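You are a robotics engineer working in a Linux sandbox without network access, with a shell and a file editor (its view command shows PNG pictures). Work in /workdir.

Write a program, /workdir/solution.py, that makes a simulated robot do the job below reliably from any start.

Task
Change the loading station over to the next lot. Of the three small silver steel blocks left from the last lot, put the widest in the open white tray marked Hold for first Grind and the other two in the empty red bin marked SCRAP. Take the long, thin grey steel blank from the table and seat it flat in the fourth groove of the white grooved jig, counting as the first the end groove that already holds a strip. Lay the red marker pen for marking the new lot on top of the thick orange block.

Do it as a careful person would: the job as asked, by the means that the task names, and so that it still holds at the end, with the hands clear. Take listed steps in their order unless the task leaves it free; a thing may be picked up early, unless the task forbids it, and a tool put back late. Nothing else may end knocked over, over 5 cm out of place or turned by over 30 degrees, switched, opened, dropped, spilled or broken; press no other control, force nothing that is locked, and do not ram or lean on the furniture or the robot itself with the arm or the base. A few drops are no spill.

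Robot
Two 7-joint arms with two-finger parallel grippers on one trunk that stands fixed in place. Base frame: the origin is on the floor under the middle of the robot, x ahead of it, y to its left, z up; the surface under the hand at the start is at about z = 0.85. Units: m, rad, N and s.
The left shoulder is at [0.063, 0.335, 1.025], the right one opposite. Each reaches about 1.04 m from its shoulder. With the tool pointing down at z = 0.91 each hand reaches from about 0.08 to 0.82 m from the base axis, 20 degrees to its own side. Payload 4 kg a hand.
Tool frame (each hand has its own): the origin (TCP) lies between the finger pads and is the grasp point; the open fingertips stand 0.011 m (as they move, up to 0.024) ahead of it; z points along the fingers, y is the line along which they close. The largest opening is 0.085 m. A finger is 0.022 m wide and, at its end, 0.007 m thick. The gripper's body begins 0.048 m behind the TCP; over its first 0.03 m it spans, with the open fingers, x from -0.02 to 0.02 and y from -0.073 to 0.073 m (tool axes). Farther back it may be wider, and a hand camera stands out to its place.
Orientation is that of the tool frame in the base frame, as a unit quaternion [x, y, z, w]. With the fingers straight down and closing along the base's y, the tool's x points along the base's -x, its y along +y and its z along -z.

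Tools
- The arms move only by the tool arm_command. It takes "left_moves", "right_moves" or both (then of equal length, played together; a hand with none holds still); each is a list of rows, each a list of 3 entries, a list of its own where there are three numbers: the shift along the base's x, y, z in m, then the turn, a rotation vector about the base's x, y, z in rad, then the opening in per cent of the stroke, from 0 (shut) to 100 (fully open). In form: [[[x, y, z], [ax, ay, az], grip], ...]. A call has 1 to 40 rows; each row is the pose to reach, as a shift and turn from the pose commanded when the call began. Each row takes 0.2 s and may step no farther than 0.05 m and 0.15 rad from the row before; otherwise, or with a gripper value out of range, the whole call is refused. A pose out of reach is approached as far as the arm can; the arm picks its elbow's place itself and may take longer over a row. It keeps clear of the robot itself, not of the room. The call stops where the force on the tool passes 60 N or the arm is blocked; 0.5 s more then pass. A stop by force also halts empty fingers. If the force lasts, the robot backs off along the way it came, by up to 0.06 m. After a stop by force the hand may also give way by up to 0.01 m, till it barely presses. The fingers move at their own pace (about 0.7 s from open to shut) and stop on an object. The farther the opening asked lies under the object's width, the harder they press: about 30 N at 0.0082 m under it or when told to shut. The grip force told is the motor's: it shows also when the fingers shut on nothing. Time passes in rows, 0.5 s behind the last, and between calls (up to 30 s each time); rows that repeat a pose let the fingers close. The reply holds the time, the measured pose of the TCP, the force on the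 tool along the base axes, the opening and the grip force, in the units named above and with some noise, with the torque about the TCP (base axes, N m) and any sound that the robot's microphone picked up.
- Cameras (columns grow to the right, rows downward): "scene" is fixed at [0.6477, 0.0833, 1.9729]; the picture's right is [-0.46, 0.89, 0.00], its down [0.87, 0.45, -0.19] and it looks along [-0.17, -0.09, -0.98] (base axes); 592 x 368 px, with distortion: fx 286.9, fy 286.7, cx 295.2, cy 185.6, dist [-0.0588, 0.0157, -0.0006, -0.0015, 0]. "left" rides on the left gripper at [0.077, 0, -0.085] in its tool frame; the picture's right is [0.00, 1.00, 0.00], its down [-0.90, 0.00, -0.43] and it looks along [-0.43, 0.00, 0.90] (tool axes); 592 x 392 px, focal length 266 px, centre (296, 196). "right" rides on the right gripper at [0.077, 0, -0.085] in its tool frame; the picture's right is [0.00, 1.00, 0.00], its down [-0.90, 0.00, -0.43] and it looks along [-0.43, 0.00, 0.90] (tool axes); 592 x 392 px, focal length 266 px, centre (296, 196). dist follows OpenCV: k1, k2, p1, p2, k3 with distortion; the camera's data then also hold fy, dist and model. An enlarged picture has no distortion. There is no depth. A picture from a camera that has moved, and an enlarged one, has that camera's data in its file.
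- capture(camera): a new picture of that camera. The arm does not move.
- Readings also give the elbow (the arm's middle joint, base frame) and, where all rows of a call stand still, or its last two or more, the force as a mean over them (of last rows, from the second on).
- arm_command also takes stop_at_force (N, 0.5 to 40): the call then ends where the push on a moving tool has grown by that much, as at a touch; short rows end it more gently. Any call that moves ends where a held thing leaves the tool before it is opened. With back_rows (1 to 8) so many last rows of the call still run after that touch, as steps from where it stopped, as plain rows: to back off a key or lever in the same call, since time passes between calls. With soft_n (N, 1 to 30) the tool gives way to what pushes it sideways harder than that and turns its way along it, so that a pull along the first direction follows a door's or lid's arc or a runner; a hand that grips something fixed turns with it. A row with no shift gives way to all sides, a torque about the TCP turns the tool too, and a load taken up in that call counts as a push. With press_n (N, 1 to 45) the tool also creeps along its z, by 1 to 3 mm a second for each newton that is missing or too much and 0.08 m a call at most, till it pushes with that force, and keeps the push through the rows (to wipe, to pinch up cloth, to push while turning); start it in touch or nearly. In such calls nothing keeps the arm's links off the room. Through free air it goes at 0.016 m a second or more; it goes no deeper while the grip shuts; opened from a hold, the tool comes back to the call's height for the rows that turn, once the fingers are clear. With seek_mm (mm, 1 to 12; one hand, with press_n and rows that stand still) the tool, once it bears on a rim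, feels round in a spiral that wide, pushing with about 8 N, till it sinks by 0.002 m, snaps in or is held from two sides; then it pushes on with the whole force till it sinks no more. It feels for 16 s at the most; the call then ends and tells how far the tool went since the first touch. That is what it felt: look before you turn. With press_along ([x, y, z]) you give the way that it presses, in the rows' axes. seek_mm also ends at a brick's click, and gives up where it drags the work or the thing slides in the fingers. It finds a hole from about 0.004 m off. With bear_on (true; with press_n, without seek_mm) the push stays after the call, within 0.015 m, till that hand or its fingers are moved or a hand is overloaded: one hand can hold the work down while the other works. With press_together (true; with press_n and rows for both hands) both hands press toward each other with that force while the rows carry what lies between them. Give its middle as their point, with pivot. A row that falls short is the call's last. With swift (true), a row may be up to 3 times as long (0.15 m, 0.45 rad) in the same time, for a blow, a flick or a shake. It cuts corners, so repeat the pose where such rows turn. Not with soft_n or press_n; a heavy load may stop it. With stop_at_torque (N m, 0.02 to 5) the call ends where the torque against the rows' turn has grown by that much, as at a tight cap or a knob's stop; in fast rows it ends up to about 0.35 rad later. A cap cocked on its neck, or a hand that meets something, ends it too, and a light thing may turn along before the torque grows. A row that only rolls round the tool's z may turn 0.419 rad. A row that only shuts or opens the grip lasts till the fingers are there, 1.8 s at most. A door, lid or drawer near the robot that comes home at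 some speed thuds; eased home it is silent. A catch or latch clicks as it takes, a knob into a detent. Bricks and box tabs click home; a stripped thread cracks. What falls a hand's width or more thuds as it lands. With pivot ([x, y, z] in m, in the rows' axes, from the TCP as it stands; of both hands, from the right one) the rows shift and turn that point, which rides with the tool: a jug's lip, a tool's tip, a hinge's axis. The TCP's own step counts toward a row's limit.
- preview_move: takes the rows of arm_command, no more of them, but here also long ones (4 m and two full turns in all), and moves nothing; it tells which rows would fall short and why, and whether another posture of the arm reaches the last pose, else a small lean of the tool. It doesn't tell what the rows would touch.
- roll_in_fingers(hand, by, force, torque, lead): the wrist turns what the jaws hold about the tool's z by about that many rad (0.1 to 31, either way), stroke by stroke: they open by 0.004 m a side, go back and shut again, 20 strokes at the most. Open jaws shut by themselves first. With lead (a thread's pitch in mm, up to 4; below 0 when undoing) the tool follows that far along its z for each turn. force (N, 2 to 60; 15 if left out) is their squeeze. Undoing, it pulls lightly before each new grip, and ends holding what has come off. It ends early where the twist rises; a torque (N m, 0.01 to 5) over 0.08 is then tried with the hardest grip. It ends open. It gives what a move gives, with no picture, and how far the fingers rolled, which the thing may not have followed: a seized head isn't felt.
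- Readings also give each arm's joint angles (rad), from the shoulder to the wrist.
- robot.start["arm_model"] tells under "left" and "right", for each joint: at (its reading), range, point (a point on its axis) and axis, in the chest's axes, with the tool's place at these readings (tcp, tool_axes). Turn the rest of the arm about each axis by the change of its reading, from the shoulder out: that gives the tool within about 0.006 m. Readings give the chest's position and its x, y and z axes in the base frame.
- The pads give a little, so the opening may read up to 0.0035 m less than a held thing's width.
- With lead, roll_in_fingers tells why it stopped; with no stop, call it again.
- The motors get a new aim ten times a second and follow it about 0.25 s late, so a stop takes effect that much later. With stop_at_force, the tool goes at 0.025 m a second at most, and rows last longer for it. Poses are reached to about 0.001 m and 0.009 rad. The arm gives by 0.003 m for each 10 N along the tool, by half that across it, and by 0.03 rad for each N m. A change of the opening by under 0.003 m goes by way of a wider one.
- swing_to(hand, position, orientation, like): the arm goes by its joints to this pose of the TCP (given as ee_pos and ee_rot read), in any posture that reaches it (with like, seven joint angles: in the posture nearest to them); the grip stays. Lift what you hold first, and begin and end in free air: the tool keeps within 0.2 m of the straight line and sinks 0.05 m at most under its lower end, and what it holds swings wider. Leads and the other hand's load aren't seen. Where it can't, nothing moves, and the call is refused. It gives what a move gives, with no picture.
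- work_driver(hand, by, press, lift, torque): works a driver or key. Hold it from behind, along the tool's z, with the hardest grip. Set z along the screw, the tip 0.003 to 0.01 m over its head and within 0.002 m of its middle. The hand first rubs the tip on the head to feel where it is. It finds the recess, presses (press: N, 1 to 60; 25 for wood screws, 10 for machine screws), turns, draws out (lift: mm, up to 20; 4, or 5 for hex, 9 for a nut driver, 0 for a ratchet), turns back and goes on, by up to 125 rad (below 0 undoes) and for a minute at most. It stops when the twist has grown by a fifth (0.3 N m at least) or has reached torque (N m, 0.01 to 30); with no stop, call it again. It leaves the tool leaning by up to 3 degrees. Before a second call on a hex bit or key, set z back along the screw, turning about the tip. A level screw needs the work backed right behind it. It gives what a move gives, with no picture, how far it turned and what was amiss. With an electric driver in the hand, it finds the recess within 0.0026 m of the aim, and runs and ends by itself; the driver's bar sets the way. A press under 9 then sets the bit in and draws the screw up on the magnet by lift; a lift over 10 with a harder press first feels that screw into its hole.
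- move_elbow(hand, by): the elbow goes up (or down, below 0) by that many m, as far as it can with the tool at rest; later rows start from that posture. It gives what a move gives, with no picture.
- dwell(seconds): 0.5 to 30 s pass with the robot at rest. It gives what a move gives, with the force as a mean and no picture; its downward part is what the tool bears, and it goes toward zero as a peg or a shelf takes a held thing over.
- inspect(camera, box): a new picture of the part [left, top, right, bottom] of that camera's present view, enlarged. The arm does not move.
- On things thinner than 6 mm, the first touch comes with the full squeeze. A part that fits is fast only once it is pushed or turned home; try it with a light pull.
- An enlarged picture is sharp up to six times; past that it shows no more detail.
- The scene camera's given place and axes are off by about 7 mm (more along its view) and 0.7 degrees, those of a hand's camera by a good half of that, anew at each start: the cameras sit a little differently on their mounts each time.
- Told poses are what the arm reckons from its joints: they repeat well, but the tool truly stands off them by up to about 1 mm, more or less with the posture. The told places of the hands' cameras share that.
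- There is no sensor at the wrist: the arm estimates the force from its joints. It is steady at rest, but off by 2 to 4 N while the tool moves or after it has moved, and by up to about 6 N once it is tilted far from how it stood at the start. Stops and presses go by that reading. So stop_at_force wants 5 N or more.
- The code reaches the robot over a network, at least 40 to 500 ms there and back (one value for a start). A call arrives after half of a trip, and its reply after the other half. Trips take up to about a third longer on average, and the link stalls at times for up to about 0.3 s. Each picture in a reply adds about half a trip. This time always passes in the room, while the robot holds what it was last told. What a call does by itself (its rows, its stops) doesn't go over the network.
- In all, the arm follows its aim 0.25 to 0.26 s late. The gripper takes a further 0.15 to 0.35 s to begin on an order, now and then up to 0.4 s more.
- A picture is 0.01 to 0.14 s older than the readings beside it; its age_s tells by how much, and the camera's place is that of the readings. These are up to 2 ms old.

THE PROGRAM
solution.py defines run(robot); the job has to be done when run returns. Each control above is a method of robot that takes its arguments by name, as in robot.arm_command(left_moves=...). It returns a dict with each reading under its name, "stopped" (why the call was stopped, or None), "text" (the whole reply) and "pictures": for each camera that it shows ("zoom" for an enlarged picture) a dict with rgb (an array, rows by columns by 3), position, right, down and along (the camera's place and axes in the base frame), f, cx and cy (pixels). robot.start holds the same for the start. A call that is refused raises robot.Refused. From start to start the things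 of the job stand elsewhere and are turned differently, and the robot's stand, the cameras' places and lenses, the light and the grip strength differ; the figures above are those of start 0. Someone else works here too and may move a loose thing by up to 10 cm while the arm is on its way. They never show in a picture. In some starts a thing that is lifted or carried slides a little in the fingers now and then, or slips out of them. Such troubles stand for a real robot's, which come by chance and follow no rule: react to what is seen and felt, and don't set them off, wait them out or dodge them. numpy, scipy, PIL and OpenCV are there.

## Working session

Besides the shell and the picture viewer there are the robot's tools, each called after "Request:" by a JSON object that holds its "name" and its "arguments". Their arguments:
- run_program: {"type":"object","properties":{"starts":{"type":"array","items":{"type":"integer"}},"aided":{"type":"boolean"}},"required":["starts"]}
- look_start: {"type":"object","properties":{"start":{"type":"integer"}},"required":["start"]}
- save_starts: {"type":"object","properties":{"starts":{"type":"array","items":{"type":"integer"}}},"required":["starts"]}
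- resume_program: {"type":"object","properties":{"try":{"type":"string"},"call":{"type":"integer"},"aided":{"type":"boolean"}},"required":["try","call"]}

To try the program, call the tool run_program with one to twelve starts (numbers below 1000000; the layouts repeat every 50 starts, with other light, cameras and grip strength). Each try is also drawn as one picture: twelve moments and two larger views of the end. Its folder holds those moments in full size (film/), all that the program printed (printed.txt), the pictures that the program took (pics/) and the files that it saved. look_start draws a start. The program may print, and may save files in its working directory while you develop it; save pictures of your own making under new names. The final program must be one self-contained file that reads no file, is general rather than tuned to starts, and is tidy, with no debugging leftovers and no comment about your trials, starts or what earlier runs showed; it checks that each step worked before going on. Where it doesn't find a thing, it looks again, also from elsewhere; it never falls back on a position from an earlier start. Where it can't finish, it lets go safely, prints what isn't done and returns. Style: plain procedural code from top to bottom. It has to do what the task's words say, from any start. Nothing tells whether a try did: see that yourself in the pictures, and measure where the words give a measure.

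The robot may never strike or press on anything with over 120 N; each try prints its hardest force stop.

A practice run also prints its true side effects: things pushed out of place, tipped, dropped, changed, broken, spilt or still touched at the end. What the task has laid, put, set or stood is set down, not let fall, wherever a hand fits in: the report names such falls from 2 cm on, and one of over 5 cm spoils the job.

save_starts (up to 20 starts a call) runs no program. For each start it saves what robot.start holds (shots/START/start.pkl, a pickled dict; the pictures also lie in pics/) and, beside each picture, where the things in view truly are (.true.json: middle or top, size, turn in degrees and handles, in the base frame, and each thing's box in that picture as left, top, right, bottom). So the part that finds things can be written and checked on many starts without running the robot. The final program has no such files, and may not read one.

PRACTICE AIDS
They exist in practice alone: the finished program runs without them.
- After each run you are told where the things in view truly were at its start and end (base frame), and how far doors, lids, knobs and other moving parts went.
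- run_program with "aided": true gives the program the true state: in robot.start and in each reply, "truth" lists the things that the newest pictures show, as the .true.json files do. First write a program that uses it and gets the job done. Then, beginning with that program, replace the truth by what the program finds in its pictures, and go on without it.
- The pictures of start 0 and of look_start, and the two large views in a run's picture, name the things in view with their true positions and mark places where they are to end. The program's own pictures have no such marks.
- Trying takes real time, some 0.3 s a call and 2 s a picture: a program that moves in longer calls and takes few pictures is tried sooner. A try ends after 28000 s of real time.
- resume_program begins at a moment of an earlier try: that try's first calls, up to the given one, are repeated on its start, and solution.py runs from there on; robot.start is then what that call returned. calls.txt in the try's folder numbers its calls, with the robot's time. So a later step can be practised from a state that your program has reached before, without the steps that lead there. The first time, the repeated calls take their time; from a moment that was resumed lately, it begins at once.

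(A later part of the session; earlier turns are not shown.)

```bash
cd /workdir && ls && cat build.sh && wc -l p_*.py d_*.py && cat p_shapes.py p_vision.py
```

```text
__pycache__
build.sh
cal.py
cand_blank.pkl
cand_block.pkl
cand_marker.pkl
crop.py
d_shim.py
d_spy.py
ev.py
ev2.py
ev3.py
ev4.py
ev5.py
ev6.py
ex.py
g2.py
g3.py
grid.py
lib0.py
mont.py
old
ov.py
p_arm.py
p_find.py
p_fit.py
p_job.py
p_shapes.py
p_vision.py
pics
runs
say.txt
shots
show.py
solution.py
start0
t1.py
t_b.py
t_mech.py
tab.py
util.py
vis0.py
cat p_shapes.py p_vision.py p_fit.py p_arm.py p_find.py p_job.py > solution.py
case "$1" in dev) cat d_spy.py >> solution.py;; shim) cat d_spy.py d_shim.py >> solution.py;; esac
python -m py_compile solution.py
  231 p_arm.py
  221 p_find.py
  144 p_fit.py
  294 p_job.py
  100 p_shapes.py
  155 p_vision.py
   26 d_shim.py
   44 d_spy.py
 1215 total
"""Changes the loading station over to the next lot. Units: m, rad, N."""
import cv2
import numpy as np
from scipy.ndimage import gaussian_filter1d, maximum_filter1d
from scipy.optimize import least_squares
from scipy.spatial.transform import Rotation

TABLE = 0.85
PITCH = 0.0355          # from groove to groove
MOUNT_ERROR = np.array([0.003, 0.003, 0.006, 0.005, 0.005, 0.005])


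# ---------------------------------------------------------------- what the things look like
# Each thing has its own frame: x along it, z up from what it stands on. The jig's frame lies in
# the middle of the fourth groove from the closed end of the cross channel, with y toward that end.

def mirrored(layer, x, y, length, breadth):
    """A part of a shape together with its mirror images."""
    return [(layer, a, b, length, breadth) for a in {x, -x} for b in {y, -y}]


def loop(length, width, z, corner=0.001):
    """The four edges of a level rectangle, anticlockwise, without its corners."""
    x, y = length / 2, width / 2
    return [((-x + corner, -y, z), (x - corner, -y, z)), ((x, -y + corner, z), (x, y - corner, z)),
            ((x - corner, y, z), (-x + corner, y, z)), ((-x, y - corner, z), (-x, -y + corner, z))]


def steel_bar(length, width, height, step, zoom, gaps):
    return {"size": (length, width, height), "cell": 0.001, "step": step, "period": 180, "apart": 0.012,
            "parts": mirrored("side", length / 4, width / 2, length / 2 - 0.004, 0)
            + mirrored("end", length / 2, 0, 0, width - 0.003)
            + mirrored("no side", length / 2 + 0.011, width / 2, 0.004, 0)
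            + mirrored("calm", 0, width / 2 + 0.009, length, 0.004)
            + mirrored("plain", length / 4, 0, length / 2, width - 0.003),
            "level": height, "least": 0.28, "sure": 0.48, "gaps": gaps,
            "view turn": 0, "view height": 0.1, "zoom": zoom}


def groove_edges():
    """The upper edges of the jig's grooves and cross channel, with the brighter top on their left."""
    edges = []
    for y in PITCH * np.arange(-4, 4):
        for near, far in ((0.016, 0.085), (-0.085, -0.016)):
            edges += [((far, y - 0.0075), (near, y - 0.0075)), ((near, y + 0.0075), (far, y + 0.0075))]
        edges += [((0.0888, y + 0.005), (0.0888, y - 0.005)), ((-0.0888, y - 0.005), (-0.0888, y + 0.005))]
        if -4.5 * PITCH < y - PITCH < 0.5 * PITCH:
            edges += [((0.0115, y - 0.011), (0.0115, y - 0.025)), ((-0.0115, y - 0.025), (-0.0115, y - 0.011))]
    return [((*a, 0.056), (*b, 0.056)) for a, b in edges]


NARROW, WIDE = [148, 76, 444, 272], [118, 36, 474, 272]
SHAPES = {
    "block 20": steel_bar(0.035, 0.020, 0.009, 6, NARROW, [(0.018, 0.0215), (0.033, 0.0365), (0.0078, 0.0095)]),
    "block 10": steel_bar(0.035, 0.010, 0.009, 6, NARROW, [(0.0035, 0.011), (0.033, 0.0365)]),
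    "block 5": steel_bar(0.035, 0.005, 0.009, 6, NARROW, [(0.0035, 0.011), (0.033, 0.0365)]),
    "blank": steel_bar(0.172, 0.012, 0.002, 1.5, WIDE, [(0.0117, 0.0135)]),
    "marker": {
        "size": (0.135, 0.018, 0.018), "level": 0.009, "cell": 0.002, "step": 3, "period": 360, "apart": 0.03,
        "parts": [("red", 0.034, 0, 0.016, 0.008), ("red", 0.055, 0, 0.016, 0.008),
                  ("warm", -0.064, 0, 0.004, 0.008), ("plain", -0.048, 0, 0.02, 0.008),
                  ("plain", 0.004, 0, 0.02, 0.008), ("end", 0.0675, 0, 0, 0.008),
                  ("side", 0.045, 0.009, 0.036, 0), ("side", 0.045, -0.009, 0.036, 0)],
        "edges": loop(0.135, 0.018, 0.009, 0.004), "reach": (0.005, 0.003, 0.002),
        "least": 0.55, "sure": 0.68, "gaps": [(0.014, 0.024)], "view turn": 0, "view height": 0.1, "zoom": WIDE},
    "orange block": {
        "size": (0.198, 0.079, 0.05), "level": 0.05, "cell": 0.003, "step": 3, "period": 180, "apart": 0.05,
        "parts": mirrored("orange", 0.05, 0.02, 0.09, 0.034)
        + mirrored("side", 0.05, 0.0395, 0.09, 0) + mirrored("end", 0.099, 0, 0, 0.07),
        "corners": [(x, y, z) for x in (-0.099, 0.099) for y in (-0.0395, 0.0395) for z in (0, 0.05)],
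        "above": 0, "layer": "warm", "sign": 1, "reach": (0.02, 0.008, 0.003),
        "least": 0.5, "sure": 0.6, "view turn": 0, "view height": 0.1, "zoom": None},
    "bin": {
        "size": (0.302, 0.102, 0.115), "level": 0.115, "cell": 0.004, "step": 4, "period": 360, "apart": 0.05,
        "parts": [("red", x, y, 0.075, 0.04) for x in (-0.06, 0.02, 0.105) for y in (-0.025, 0.025)]
        + [("side", x, y, 0.11, 0) for x in (-0.035, 0.085) for y in (-0.05, 0.05)],
        "corners": [(x, y, z) for y in (-0.051, 0.051)
                    for x, z in ((0.151, 0), (0.151, 0.115), (-0.098, 0.115), (-0.151, 0.062), (-0.13, 0))],
        "above": 0.05, "layer": "red", "sign": 1, "reach": (0.04, 0.025, 0.01, 0.004),
        "least": 0.5, "sure": 0.6, "view turn": np.pi / 2, "view height": 0.06, "zoom": None},
    "tray": {
        "size": (0.26, 0.174, 0.052), "level": 0.052, "cell": 0.0025, "step": 2, "period": 180, "apart": 0.05,
        "parts": mirrored("side rim", 0.06, 0.0848, 0.11, 0) + mirrored("end rim", 0.1275, 0.04, 0, 0.07)
        + mirrored("plain", 0.06, 0, 0.11, 0.15) + [("calm", 0, 0, 0.16, 0.08)],
        "edges": loop(0.26, 0.174, 0.052, 0.012) + [(b, a) for a, b in loop(0.251, 0.165, 0.052, 0.008)],
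        "sign": 1, "reach": (0.006, 0.003, 0.002),
        "least": 0.55, "sure": 0.68, "view turn": np.pi / 2, "view height": 0.11, "zoom": None},
    "jig": {
        "size": (0.198, 0.345, 0.056), "level": 0.056, "cell": 0.0025, "step": 2, "period": 360, "apart": 0.02,
        "parts": [("warm", 0, y, 0.016, 0.01) for y in (-0.155, -0.145, -0.1, -0.05, 0.034, 0.042, 0.05)]
        + [("plain", 0, y, 0.016, 0.005) for y in (0.072, 0.079, 0.086)] + mirrored("plain", 0.06, 0, 0.05, 0.24)
        + mirrored("plain", 0.024, 0.04, 0.006, 0.08) + [("plain", x, -0.12, 0.006, 0.06) for x in (-0.024, 0.024)],
        "edges": groove_edges(), "sign": 1, "reach": (0.006, 0.003, 0.0015, 0.001),
        "least": 0.6, "sure": 0.75, "view turn": 0, "view height": 0.11, "zoom": None},
}
BLOCKS = ("block 20", "block 10", "block 5")


LARGE = ("jig", "orange block", "bin", "tray")
STEEL = BLOCKS + ("blank",)
# ---------------------------------------------------------------- pictures

def unit(vectors):
    return vectors / np.linalg.norm(vectors, axis=-1, keepdims=True)


def wrapped(angle, near, period=2 * np.pi):
    return near + (angle - near + period / 2) % period - period / 2


def place(pose, points):
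    """Points of a thing's own frame in the base frame; pose is (x, y, yaw)."""
    c, s = np.cos(pose[2]), np.sin(pose[2])
    return np.asarray(points, float) @ [[c, s, 0], [-s, c, 0], [0, 0, 1]] + [pose[0], pose[1], 0]


def local(pose, points):
    """Where points of the base frame lie in a thing's own frame (x and y)."""
    c, s = np.cos(pose[2]), np.sin(pose[2])
    return (np.asarray(points, float)[..., :2] - pose[:2]) @ [[c, -s], [s, c]]


def mounted(view, mount):
    """The view with its told place corrected by a shift and a turn in the camera's axes."""
    position, axes = view["told"]
    return {**view, "position": position + axes @ mount[:3],
            "axes": axes @ Rotation.from_rotvec(mount[3:]).as_matrix()}


def make_view(picture, mount):
    axes = np.column_stack([picture["right"], picture["down"], picture["along"]])
    rgb = picture["rgb"].astype(np.float32)
    return mounted({"rgb": cv2.GaussianBlur(rgb, (0, 0), 0.8), "free": np.ones(rgb.shape[:2], np.uint8),
                    "grey": np.log(rgb @ np.float32([0.2, 0.5, 0.3]) + 20),
                    "told": (np.array(picture["position"]), Rotation.from_matrix(axes).as_matrix()),
                    "f": picture["f"], "centre": np.array([picture["cx"], picture["cy"]])}, mount)


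def project(view, points):
    rays = (np.asarray(points, float) - view["position"]) @ view["axes"]
    return view["centre"] + view["f"] * rays[..., :2] / np.maximum(rays[..., 2:], 1e-3)


def masked(view, bodies):
    """The view without what these bodies, given by their corners, cover."""
    free = view["free"].copy()
    for corners in bodies:
        cv2.fillConvexPoly(free, cv2.convexHull(np.int32(project(view, corners).clip(-2e4, 2e4))), 0)
    return {**view, "free": free}


def sample(image, pixels):
    flat = (pixels - 0.5).astype(np.float32).reshape(len(pixels), -1, 2)
    values = cv2.remap(image, flat, None, cv2.INTER_LINEAR, borderMode=cv2.BORDER_REPLICATE)
    return values.reshape(pixels.shape[:-1] + image.shape[2:])


def in_view(view, pixels, border):
    inside = (pixels > border).all(-1) & (pixels < np.array(view["free"].shape[::-1]) - border).all(-1)
    return inside & (sample(view["free"], pixels) > 0).reshape(inside.shape)


def ramp(values, low, high):
    return np.clip((values - low) / (high - low), 0, 1)


def colours(rgb):
    """How well each pixel fits the colours that the things are told apart by."""
    r, g, b = np.moveaxis(rgb, -1, 0)
    top = np.maximum(np.maximum(r, g), b) + 5
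    saturation = 1 - (np.minimum(np.minimum(r, g), b) + 5) / top
    redness, yellowness = (r - g) / top, (g - b) / top
    return {"plain": ramp(saturation, 0.36, 0.24) * ramp(top, 45, 80),
            "warm": ramp(redness, 0.2, 0.35),
            "red": ramp(redness, 0.35, 0.5) * ramp(yellowness, 0.085, 0.045),
            "orange": ramp(redness, 0.3, 0.45) * ramp(yellowness, 0.03, 0.07) * ramp(top, 110, 150)}


def colour_along(view, layer, points):
    return colours(sample(view["rgb"], project(view, points)))[layer]


def search(view, shapes, centre, half, base=TABLE, count=8):
    """Matches shapes of one kind to the picture, seen from above, where they stand at the base height.

    A shape's parts are rectangles, each of which should show an edge or a colour.
    Gives the best separate matches round the centre as (score, name, pose)."""
    kind, half = SHAPES[shapes[0]], np.asarray(half)
    cell, margin = kind["cell"], max(kind["size"]) / 2 + 0.02
    corner = np.asarray(centre[:2]) - half - margin
    xs, ys = (corner[i] + np.arange(0, 2 * (half[i] + margin), cell / 2) for i in (0, 1))
    pixels = project(view, np.stack(np.broadcast_arrays(xs[None], ys[:, None], base + kind["level"]), -1))
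    seen = in_view(view, pixels, 1)
    if seen.sum() * cell ** 2 / 4 < kind["size"][0] * kind["size"][1] / 2:
        return []
    left, top, width, height = cv2.boundingRect(seen.astype(np.uint8))
    crop = np.s_[top:top + height // 2 * 2, left:left + width // 2 * 2]
    corner = np.array([xs[left], ys[top]]) + cell / 4
    size = np.array([width // 2, height // 2])
    rgb, grey, seen = (cv2.resize(image, size, interpolation=cv2.INTER_AREA) for image in (
        sample(view["rgb"], pixels[crop]), sample(view["grey"], pixels[crop]), np.float32(seen[crop])))
    sharp = cv2.GaussianBlur(grey, (0, 0), 0.6) - cv2.GaussianBlur(grey, (0, 0), 2.5)
    slope = np.hypot(*np.gradient(sharp))
    noise = 0.004 + 0.8 * np.quantile(slope[seen > 0.9], 0.35)
    maps = {**colours(rgb), "calm": 1 / (1 + (cv2.blur(slope, (3, 3)) / (2.5 * noise)) ** 2)}
    needed = {part[0] for name in shapes for part in SHAPES[name]["parts"]}
    unseen = {"calm": 0.4, "plain": 0.15, "red": 0.15, "warm": 0.15, "orange": 0.15}
    maps = {name: maps[name] * seen + unseen[name] * (1 - seen) for name in needed & set(maps)}

    found = []
    for yaw in np.radians(np.arange(0, kind["period"], kind["step"])):
        turn = np.array([[np.cos(yaw), -np.sin(yaw)], [np.sin(yaw), np.cos(yaw)]])
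        extent = np.int32(abs(turn.T) @ size)
        warp = np.c_[turn, size / 2 - turn @ extent / 2]
        turned = {name: cv2.warpAffine(image, warp, extent, flags=cv2.INTER_LINEAR | cv2.WARP_INVERSE_MAP)
                  for name, image in {**maps, "sharp": sharp, "seen": seen}.items()}
        for name, dx, dy, run, across in (("side", 0, 1, (9, 1), (3, 1)), ("end", 1, 0, (1, 5), (1, 3))):
            if name in needed:
                edge = cv2.blur(cv2.Sobel(turned["sharp"], -1, dx, dy, ksize=1, scale=0.5), run) ** 2
                askew = cv2.blur(cv2.Sobel(turned["sharp"], -1, dy, dx, ksize=1, scale=0.5) ** 2, run)
                edge /= cv2.dilate(edge, np.ones(across), iterations=3) + askew + (2 * noise) ** 2
                turned[name] = cv2.dilate(edge, np.ones(across)) * (turned["seen"] > 0.9)
                turned["no " + name] = 1 - turned[name]
            if name + " rim" in needed:
                ridge = -cv2.blur(cv2.Sobel(turned["sharp"], -1, 2 * dx, 2 * dy, ksize=1), run)
                ridge = cv2.dilate(np.maximum(ridge, 0), np.ones(across)) * (turned["seen"] > 0.9)
                turned[name + " rim"] = ridge / (ridge + 2 * noise)
        pad = int(margin / cell) + 2
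        logs = {}
        for name in shapes:
            total = np.zeros(extent[::-1], np.float32)
            for layer, u, v, length, breadth in SHAPES[name]["parts"]:
                window = (int(length / cell / 2) * 2 + 1, int(breadth / cell / 2) * 2 + 1)
                if (layer, window) not in logs:
                    mean = np.pad(cv2.blur(turned[layer], window), pad)
                    logs[layer, window] = np.log(np.maximum(mean, 0) + 0.03)
                column, row = pad + round(u / cell), pad + round(v / cell)
                total += logs[layer, window][row:row + extent[1], column:column + extent[0]]
            total /= len(SHAPES[name]["parts"])
            rows, columns = np.nonzero((total == cv2.dilate(total, np.ones((9, 9)))) & (total > np.log(0.3)))
            for row, column in zip(rows, columns):
                at = corner + cell * (warp @ [column, row, 1])
                if (abs(at - centre[:2]) <= half).all():
                    found.append((float(np.exp(total[row, column])), name, np.r_[at, yaw]))
    return best_apart(found, kind["apart"], count)


def best_apart(matches, apart, count):
    kept = []
    for match in sorted(matches, key=lambda match: -match[0]):
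        if all(np.linalg.norm(match[2][:2] - other[2][:2]) > apart for other in kept):
            kept.append(match)
        if len(kept) == count:
            break
    return kept
```

```bash
cd /workdir && cat p_fit.py p_arm.py
```

```text
def outline(view, name, pose, base):
    """Points on a thing's edges in its own frame, each with a second point just ahead of it."""
    shape = SHAPES[name]
    if "corners" in shape:
        corners = np.array(shape["corners"])
        pixels = project(view, place(pose, corners) + [0, 0, base])
        hull = corners[cv2.convexHull(np.float32(pixels), clockwise=True, returnPoints=False)[:, 0]]
        edges = [edge for edge in zip(hull, np.roll(hull, -1, axis=0)) if min(edge[0][2], edge[1][2]) >= shape["above"]]
    else:
        edges = np.array(shape["edges"])
    points, ahead = [], []
    for start, end in edges:
        length = np.linalg.norm(end - start)
        count = int(np.clip(length / 0.004, 4, 30))
        points.append(start + (end - start) * (np.arange(count)[:, None] + 0.5) / count + [0, 0, base])
        ahead.append(points[-1] + (end - start) * 0.001 / length)
    return np.vstack(points), np.vstack(ahead)


def trace(view, name, pose, base, reach):
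    """Looks for the thing's edges within reach of where the pose puts them."""
    shape = SHAPES[name]
    image = colours(view["rgb"])[shape["layer"]] if "layer" in shape else view["grey"]
    points, ahead = outline(view, name, pose, base)
    pixels = project(view, place(pose, points))
    along = unit(project(view, place(pose, ahead)) - pixels)
    normal = along[:, ::-1] * [1, -1]
    scale = view["f"] / np.maximum((place(pose, points) - view["position"]) @ view["axes"][:, 2], 0.05)
    span = max(reach * np.median(scale), 1.5)
    offsets = np.arange(-np.ceil(span) - 3, np.ceil(span) + 3.1, 0.25)
    profiles = sample(image, pixels[:, None, None] + normal[:, None, None] * offsets[:, None, None]
                      + along[:, None, None] * np.arange(-3, 4)[:, None]).mean(2)
    slopes = 4 * gaussian_filter1d(profiles, 3, axis=1, order=1)
    slopes = slopes * shape["sign"] if "sign" in shape else abs(slopes)
    peaks = (slopes >= np.roll(slopes, 1, 1)) & (slopes > np.roll(slopes, -1, 1)) & (abs(offsets) <= span)
    best = (slopes * peaks * np.exp(-(offsets / span) ** 2)).argmax(1).clip(1, len(offsets) - 2)
    rows = np.arange(len(best))
    before, peak, after = (slopes[rows, best + k] for k in (-1, 0, 1))
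    offset = offsets[best] + 0.125 * (before - after) / np.minimum(before - 2 * peak + after, -1e-9)
    shown = in_view(view, pixels, 4)
    strong = peak > (0.05 if "layer" in shape else 0.012)
    found = shown & peaks[rows, best] & strong
    return {"points": points[found], "pixels": (pixels + normal * offset[:, None])[found],
            "normal": normal[found], "scale": scale[found], "shown": shown.sum(), "count": len(shown)}


def misfit(view, pose, edges):
    """How far each traced edge point lies from the model's edge."""
    shift = project(view, place(pose, edges["points"])) - edges["pixels"]
    return (shift * edges["normal"]).sum(1) / edges["scale"]


def fit(view, name, pose, base=TABLE, reaches=None):
    """Moves the pose till the model's edges lie on the picture's. Also gives the share that does."""
    for reach in reaches or SHAPES[name]["reach"]:
        edges, start = trace(view, name, pose, base, reach), pose
        if len(edges["points"]) < 8:
            return pose, 0.0
        pose = least_squares(lambda p: np.r_[misfit(view, p, edges), (p - start) * [0.05, 0.05, 0.002]] / reach,
                             start, loss="cauchy", f_scale=0.3, x_scale=[0.001, 0.001, 0.01], max_nfev=20).x
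    close = abs(misfit(view, pose, edges)) < np.maximum(reach / 2, 0.6 / edges["scale"])
    return pose, close.sum() / max(edges["shown"], 0.6 * edges["count"])


def sharpness(view, pose, z, axis, run, offsets):
    """How sharp an edge runs along one of a thing's axes, over the run, at each of the offsets from that axis."""
    pieces = int((run[1] - run[0]) / 0.012) + 1
    along, across = np.meshgrid(np.linspace(*run, 12 * pieces), offsets, indexing="ij")
    points = np.dstack([along, across][::1 - 2 * axis] + [np.full(along.shape, z)])
    grey = sample(view["grey"], project(view, place(pose, points))).reshape(pieces, 12, -1).mean(1)
    slopes = 4 * abs(gaussian_filter1d(grey, 3, order=1) - gaussian_filter1d(grey, 10, order=1))
    return np.exp(np.log(slopes + 0.01).mean(0)) - 0.01


def opposite_edges(view, pose, levels, axis, run, gap, reach):
    """Finds the two edges of a bar that lie a gap apart: gives their merit, middle and strengths, and the noise."""
    step = np.linalg.norm([*pose[:2], levels[0]] - view["position"]) / view["f"] / 4
    half, free = round(gap / 2 / step), int(reach / step) + 1
    offsets = step * np.arange(-half - free - 24, half + free + 25)
    top, foot = (sharpness(view, pose, z, axis, run, offsets) for z in levels)
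    camera = local(pose, view["position"])[1 - axis]
    middles = np.arange(half + 24, len(offsets) - half - 24)
    strengths = [maximum_filter1d(np.hypot(top, foot * (side * camera > gap / 2 + 0.02) * 0.7), 3)[middles + side * half]
                 for side in (-1, 1)]
    noise = np.quantile(top, 0.25) + 0.0005
    merit = gaussian_filter1d(np.log(strengths[0] + noise) + np.log(strengths[1] + noise), 1)
    best = merit.argmax()
    return merit[best], offsets[middles[best]], sorted(strength[best] for strength in strengths), noise


def fit_bar(view, names, pose, base, reach=0.008):
    """Fits the likeliest of some steel bars of one length near the pose. Gives (score, name, pose)."""
    length, _, height = SHAPES[names[0]]["size"]
    levels, end = (base + height, base), length / 2
    for turns in np.outer([0.002, 0.0005], np.arange(-4, 5)) / length:
        (_, shift, sides, noise), name, yaw = max(
            ((opposite_edges(view, pose + [0, 0, turn], levels, 0, (0.003 - end, end - 0.003),
                             SHAPES[name]["size"][1], reach), name, pose[2] + turn)
             for turn in turns for name in names), key=lambda option: option[0][0])
        pose = np.r_[place([*pose[:2], yaw], [0, shift, 0])[:2], yaw]
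        half = SHAPES[name]["size"][1] / 2
        _, shift, ends, _ = opposite_edges(view, pose, levels, 1, (0.001 - half, half - 0.001), length, reach)
        pose, reach = np.r_[place(pose, [shift, 0, 0])[:2], yaw], 0.003
    offsets = np.arange(-0.02, 0.02, np.linalg.norm([*pose[:2], base] - view["position"]) / view["f"] / 4)
    beyond = [sharpness(view, pose, levels[0], 0, run, offsets) for run in (
        (end + 0.008, end + 0.016), (-end - 0.016, -end - 0.008))]
    runs_on = max(min(edge[abs(offsets - y) < 0.0015].max() for y in (-half, half)) for edge in beyond)
    doubt = 3 * noise + 0.03 * sides[1]
    middle = place(pose, np.linspace([0.003 - end, 0, levels[0]], [end - 0.003, 0, levels[0]], 30))
    grey = colour_along(view, "plain", middle).mean()
    return grey * np.sqrt(sides[0] / (sides[0] + doubt + runs_on) * ends[0] / (ends[0] + doubt)), name, pose


def detect(view, names, centre, half, base=TABLE, count=8):
    """The best matches for things of one kind near the centre, as (score, name, pose)."""
    matches = []
    for score, name, pose in search(view, names, centre, half, base, count):
        if name in STEEL:
            sharp, name, pose = fit_bar(view, names, pose, base)
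            matches.append((sharp * np.sqrt(score), name, pose))
            continue
        for flip in (0, np.pi) if name == "bin" else (0,):
            fitted, share = fit(view, name, pose + [0, 0, flip], base)
            matches.append((np.sqrt(share * score), name, fitted))
    return best_apart(matches, SHAPES[names[0]]["apart"], count)


def calibrate(views, poses):
    """Fits the camera's true place on its mount, and the jig's pose, to views of the jig.

    Also gives the share of the jig's edges that then lie where they should."""
    def errors(values):
        misses = np.concatenate([misfit(mounted(view, values[:6]), values[6:], edges)
                                 for view, edges in zip(views, traced)]) / (0.3 * reach)
        return np.r_[np.sign(misses) * np.sqrt(np.log1p(misses ** 2)), 4 * values[:6] / MOUNT_ERROR]

    values = np.r_[np.zeros(6), poses[0]]
    for reach in (0.012, 0.008, 0.004, 0.002, 0.001):
        traced = [trace(view, "jig", pose, TABLE, reach) for view, pose in zip(views, poses)]
        values = least_squares(errors, values, x_scale=0.001, max_nfev=30).x
        views, poses = [mounted(view, values[:6]) for view in views], [values[6:]] * len(views)
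    return values[:6], values[6:], min(fit(view, "jig", values[6:], reaches=[0.001])[1] for view in views)


# ---------------------------------------------------------------- the arms
# A stance is (x, y, z, yaw, tilt toward x, tilt toward y) of the point between the fingertips.
# At yaw 0 the fingers close along y and the camera is on the robot's side.

SIDE = {"right": -1, "left": 1}
TIP = 0.024             # from the TCP to the ends of the fingers
WRIST = 0.334           # from the wrist to the ends of the fingers
STROKE = 0.085
FLIP = Rotation.from_euler("y", np.pi)


def heading(angle):
    return np.array([np.cos(angle), np.sin(angle)])


def hand_turn(stances):
    """The turn of the hand's frame: x away from the camera, z up the fingers."""
    stances = np.asarray(stances)
    return (Rotation.from_rotvec(stances[..., [5, 4, 4]] * [1, -1, 0])
            * Rotation.from_rotvec(stances[..., 3:4] * [0, 0, 1]))


def shoulder(hand):
    return np.array([0.063, SIDE[hand] * 0.335, 1.025])


def outward(hand, point):
    return unit(point[:2] - shoulder(hand)[:2])


def wrist_of(hand, stance):
    """The wrist's place from the shoulder, and the yaw at which the last joint is in the middle of its range."""
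    wrist = stance[:3] + hand_turn(stance).apply([0, 0, WRIST]) - shoulder(hand)
    return wrist, np.arctan2(wrist[1], wrist[0]) + SIDE[hand] * np.pi


def note_reply(cell, reply):
    """Keeps the latest readings, with each hand's stance and the gap between its fingers."""
    cell["reply"] = reply
    for hand in SIDE:
        turn = Rotation.from_quat(reply[hand + "_ee_rot"])
        down = turn.apply([0, 0, 1])
        stance = np.r_[reply[hand + "_ee_pos"] + TIP * down, 0, down[:2] / np.sinc(np.arccos(-down[2].clip(-1)) / np.pi)]
        stance[3] = wrapped((hand_turn(stance).inv() * turn * FLIP).as_rotvec()[2],
                            wrist_of(hand, stance)[1] - SIDE[hand] * reply[hand + "_joint angles"][6])
        cell[hand].update(stance=stance, gap=reply[hand + "_finger_gap"])


def grip_order(cell, hand):
    return float(np.clip(100 * cell[hand]["opening"] / STROKE, 0, 100))


def play(cell, hand, stances, **options):
    """One call of the arm, with a row for each stance. Tells why it stopped, if it did."""
    start = cell["reply"][hand + "_ee_pos"]
    back = Rotation.from_quat(cell["reply"][hand + "_ee_rot"]).inv()
    rows = [[(stance[:3] + hand_turn(stance).apply([0, 0, TIP]) - start).tolist(),
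             (hand_turn(stance) * FLIP * back).as_rotvec().tolist(), grip_order(cell, hand)] for stance in stances]
    note_reply(cell, cell["robot"].arm_command(**{hand + "_moves": rows}, **options))
    check_hold(cell, hand)
    return cell["reply"]["stopped"]


def check_hold(cell, hand):
    load = cell[hand]["load"]
    if load and cell[hand]["gap"] < load["least gap"]:
        cell[hand]["load"] = None
        cell["last seen"] = cell[hand]["stance"][:2]
        raise RuntimeError("it slipped out of the fingers")


def set_fingers(cell, hand, opening):
    cell[hand]["opening"] = opening
    rows = [[[0, 0, 0], [0, 0, 0], grip_order(cell, hand)]] * 2
    note_reply(cell, cell["robot"].arm_command(**{hand + "_moves": rows}))


def between(start, end, step):
    """Evenly spaced stances from just after the start to the end."""
    change = end - start
    count = int(max(np.linalg.norm(change[:3]) / step, np.linalg.norm(change[3:]) / 0.125)) + 1
    return [start + change * (k + 1) / count for k in range(count)]


def at_height(stance, z):
    return np.r_[stance[:2], z, stance[3:]]


def move(cell, hand, *stances, step=0.04):
    """Moves through free air in straight lines, and checks that the hand arrives."""
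    corners = [cell[hand]["stance"], *stances]
    path = [stance for start, end in zip(corners, corners[1:]) for stance in between(start, end, step)]
    for first in range(0, len(path), 40):
        stopped = play(cell, hand, path[first:first + 40])
        miss = abs(cell[hand]["stance"] - path[:first + 40][-1])
        if stopped or miss[:3].max() > 0.006 or miss[3:].max() > 0.05:
            if not stopped:
                cell[hand]["short of"].append(stances[-1])
            raise RuntimeError(f"the {hand} hand did not get through: {stopped or 'out of reach'}")


def lower(cell, hand, stance, step):
    """Feels its way down to the stance. Tells whether it touched something on the way."""
    path = between(cell[hand]["stance"], stance, step)
    return any(play(cell, hand, path[first:first + 40], stop_at_force=6) for first in range(0, len(path), 40))


# ---------------------------------------------------------------- room for the hands

# What is fixed round the jig's first place, in its frame: x from and to, y from and to, height.
FURNITURE = [(0.16, 0.8, -0.33, -0.195, 0.19), (0.21, 0.8, 0.11, 0.285, 0.19), (0.21, 0.8, 0.59, 0.76, 0.19),
             (0.28, 0.8, -0.09, 0.0, 0.15), (0.08, 0.26, -0.9, -0.285, 0.09), (-0.21, 0.08, -0.7, -0.25, 0.015)]


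def box_of(pose, x, y, half_length, half_width, height):
    return np.r_[place(pose, [x, y, 0])[:2], pose[2]], half_length, half_width, TABLE + height


def solids(name, pose):
    """A thing as boxes: (pose, half length, half width, top)."""
    length, width, height = SHAPES[name]["size"]
    if name == "jig":
        return [box_of(pose, 0, -0.0195, 0.099, 0.1525, height)]
    if name in ("bin", "tray"):
        return [wall for side in (-1, 1) for wall in (
            box_of(pose, 0, side * (width / 2 - 0.003), length / 2, 0.003, height),
            box_of(pose, side * (length / 2 - 0.003), 0, 0.003, width / 2, height))]
    return [box_of(pose, 0, 0, length / 2, width / 2, height)]


def boxes(cell, leave_out=()):
    """All that is known to stand on the table."""
    fixed = [box_of(cell["station"], (x0 + x1) / 2, (y0 + y1) / 2, (x1 - x0) / 2, (y1 - y0) / 2, height)
             for x0, x1, y0, y1, height in FURNITURE]
    return fixed + [box for name, pose in cell["things"].items() if name not in leave_out
                    for box in solids(name, pose)]


def hand_points(gap, load=None):
    """Points on the outside of a gripper and its load, in the hand's frame."""
    finger, knuckle = gap / 2 + 0.0075, 0.062 + 0.13 * gap
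    slices = [(-0.011, 0.011, finger, 0), (-0.011, 0.011, finger, 0.034), (-0.02, 0.02, finger + 0.018, 0.044),
              (-0.02, 0.02, (finger + 0.018 + knuckle) / 2, 0.062), (-0.02, 0.02, knuckle, 0.085),
              (-0.095, -0.066, 0.016, 0.108), (-0.038, 0.038, 0.04, 0.125), (-0.07, 0.04, 0.046, 0.168)]
    points = []
    for x0, x1, y, z in slices:
        for along in np.linspace(0, 1, int(max(x1 - x0, 2 * y) / 0.008) + 2):
            points += [(x0 + along * (x1 - x0), side, z) for side in (-y, y)]
            points += [(end, y * (2 * along - 1), z) for end in (x0, x1)]
    return np.vstack([points, load_points(load)]) if load else np.array(points)


def load_points(load, grow=0.0, height=0.0):
    """Points along the sides of a load, in the hand's frame."""
    along = np.linspace(-0.5, 0.5, 15) * (load["extent"] + 2 * grow) + load["pose"][0]
    return Rotation.from_euler("y", load["lean"]).apply(
        [(x, side * (load["span"] / 2 + grow), height - load["hang"]) for x in along for side in (-1, 1)])


def clearance(stances, points, obstacles):
    """For each stance, the least distance from the gripper's points to the boxes."""
    stances = np.array(stances)
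    points = points @ hand_turn(stances).as_matrix().transpose(0, 2, 1) + stances[:, None, :3]
    least = np.full(len(stances), 1.0)
    for pose, length, width, top in obstacles:
        outside = np.dstack([abs(local(pose, points)) - [length, width], points[..., 2] - top])
        distance = np.linalg.norm(np.maximum(outside, 0), axis=2) + np.minimum(outside.max(2), 0)
        least = np.minimum(least, distance.min(1))
    return least


def within_reach(hand, stance):
    """The stance with its yaw in the wrist's range, or None if the arm cannot take it and rise from it."""
    wrist, middle = wrist_of(hand, stance)
    raised = wrist + [0, 0, max(TABLE + 0.145 - stance[2], 0)]
    yaw = wrapped(stance[3], middle)
    if np.linalg.norm(wrist) > 0.26 and np.linalg.norm(raised) < 0.72 and abs(yaw - middle) < np.radians(166):
        return np.r_[stance[:3], yaw, stance[4:]]
    return None


def best_stance(cell, hand, options, points, least, leave_out=()):
    """Of (stance, cost) options, a cheap one in reach that leaves much room; None if none leaves the least."""
    options = [(within_reach(hand, stance), cost) for stance, cost in options]
    options = [(stance, cost) for stance, cost in options if stance is not None]
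    if not options:
        return None
    stances, costs = np.array([stance for stance, _ in options]), np.array([cost for _, cost in options], float)
    room = clearance(stances, points, boxes(cell, leave_out))
    costs += 0.0005 * abs(stances[:, 3] - cell[hand]["stance"][3]) - np.minimum(room, 0.02) + (room < least)
    for failed in cell[hand]["short of"]:
        costs += 0.1 * (abs(stances - failed) < [0.05, 0.05, 0.2, 0.2, 0.1, 0.1]).all(1)
    return stances[costs.argmin()] if room[costs.argmin()] >= least else None


def travel(cell, hand, stance):
    """Goes up, across at the lowest height that clears everything, and down to the stance."""
    start, obstacles = cell[hand]["stance"], boxes(cell)
    points = hand_points(max(cell[hand]["gap"], cell[hand]["opening"]), cell[hand]["load"])
    for z in np.arange(TABLE + 0.035, TABLE + 0.23, 0.015):
        leave, arrive = at_height(start, max(start[2], z)), at_height(stance, max(stance[2], z))
        if clearance([leave] + between(leave, arrive, 0.015), points, obstacles).min() > 0.022:
            break
    move(cell, hand, leave, arrive, stance)


def twisted(cell, hand):
    """Whether the elbow has wandered far to one side, where the joints soon reach their ends."""
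    return abs(cell["reply"][hand + "_joint angles"][2]) > 0.9


def park(cell, hand):
    """Takes the hand out to its own side, and there brings its elbow back up."""
    side = SIDE[hand]
    stance = np.array([0.3, side * 0.6, 1.06, side * 1.5, 0, 0])
    if abs(cell[hand]["stance"] - stance)[:3].max() > 0.02:
        stance[3] = side * np.clip(side * cell[hand]["stance"][3], 1.5, 5)
        travel(cell, hand, stance)
    if twisted(cell, hand):
        reply, stance = cell["reply"], cell[hand]["stance"]
        upright = [-0.84, 0.2, 0, 1.4, 0, 1.55, float(side * (wrist_of(hand, stance)[1] - stance[3]))]
        note_reply(cell, cell["robot"].swing_to(hand=hand, position=reply[hand + "_ee_pos"],
                                                orientation=reply[hand + "_ee_rot"], like=upright))
        check_hold(cell, hand)


def use(cell, hand):
    """Makes way for this hand."""
    park(cell, "left" if hand == "right" else "right")
```

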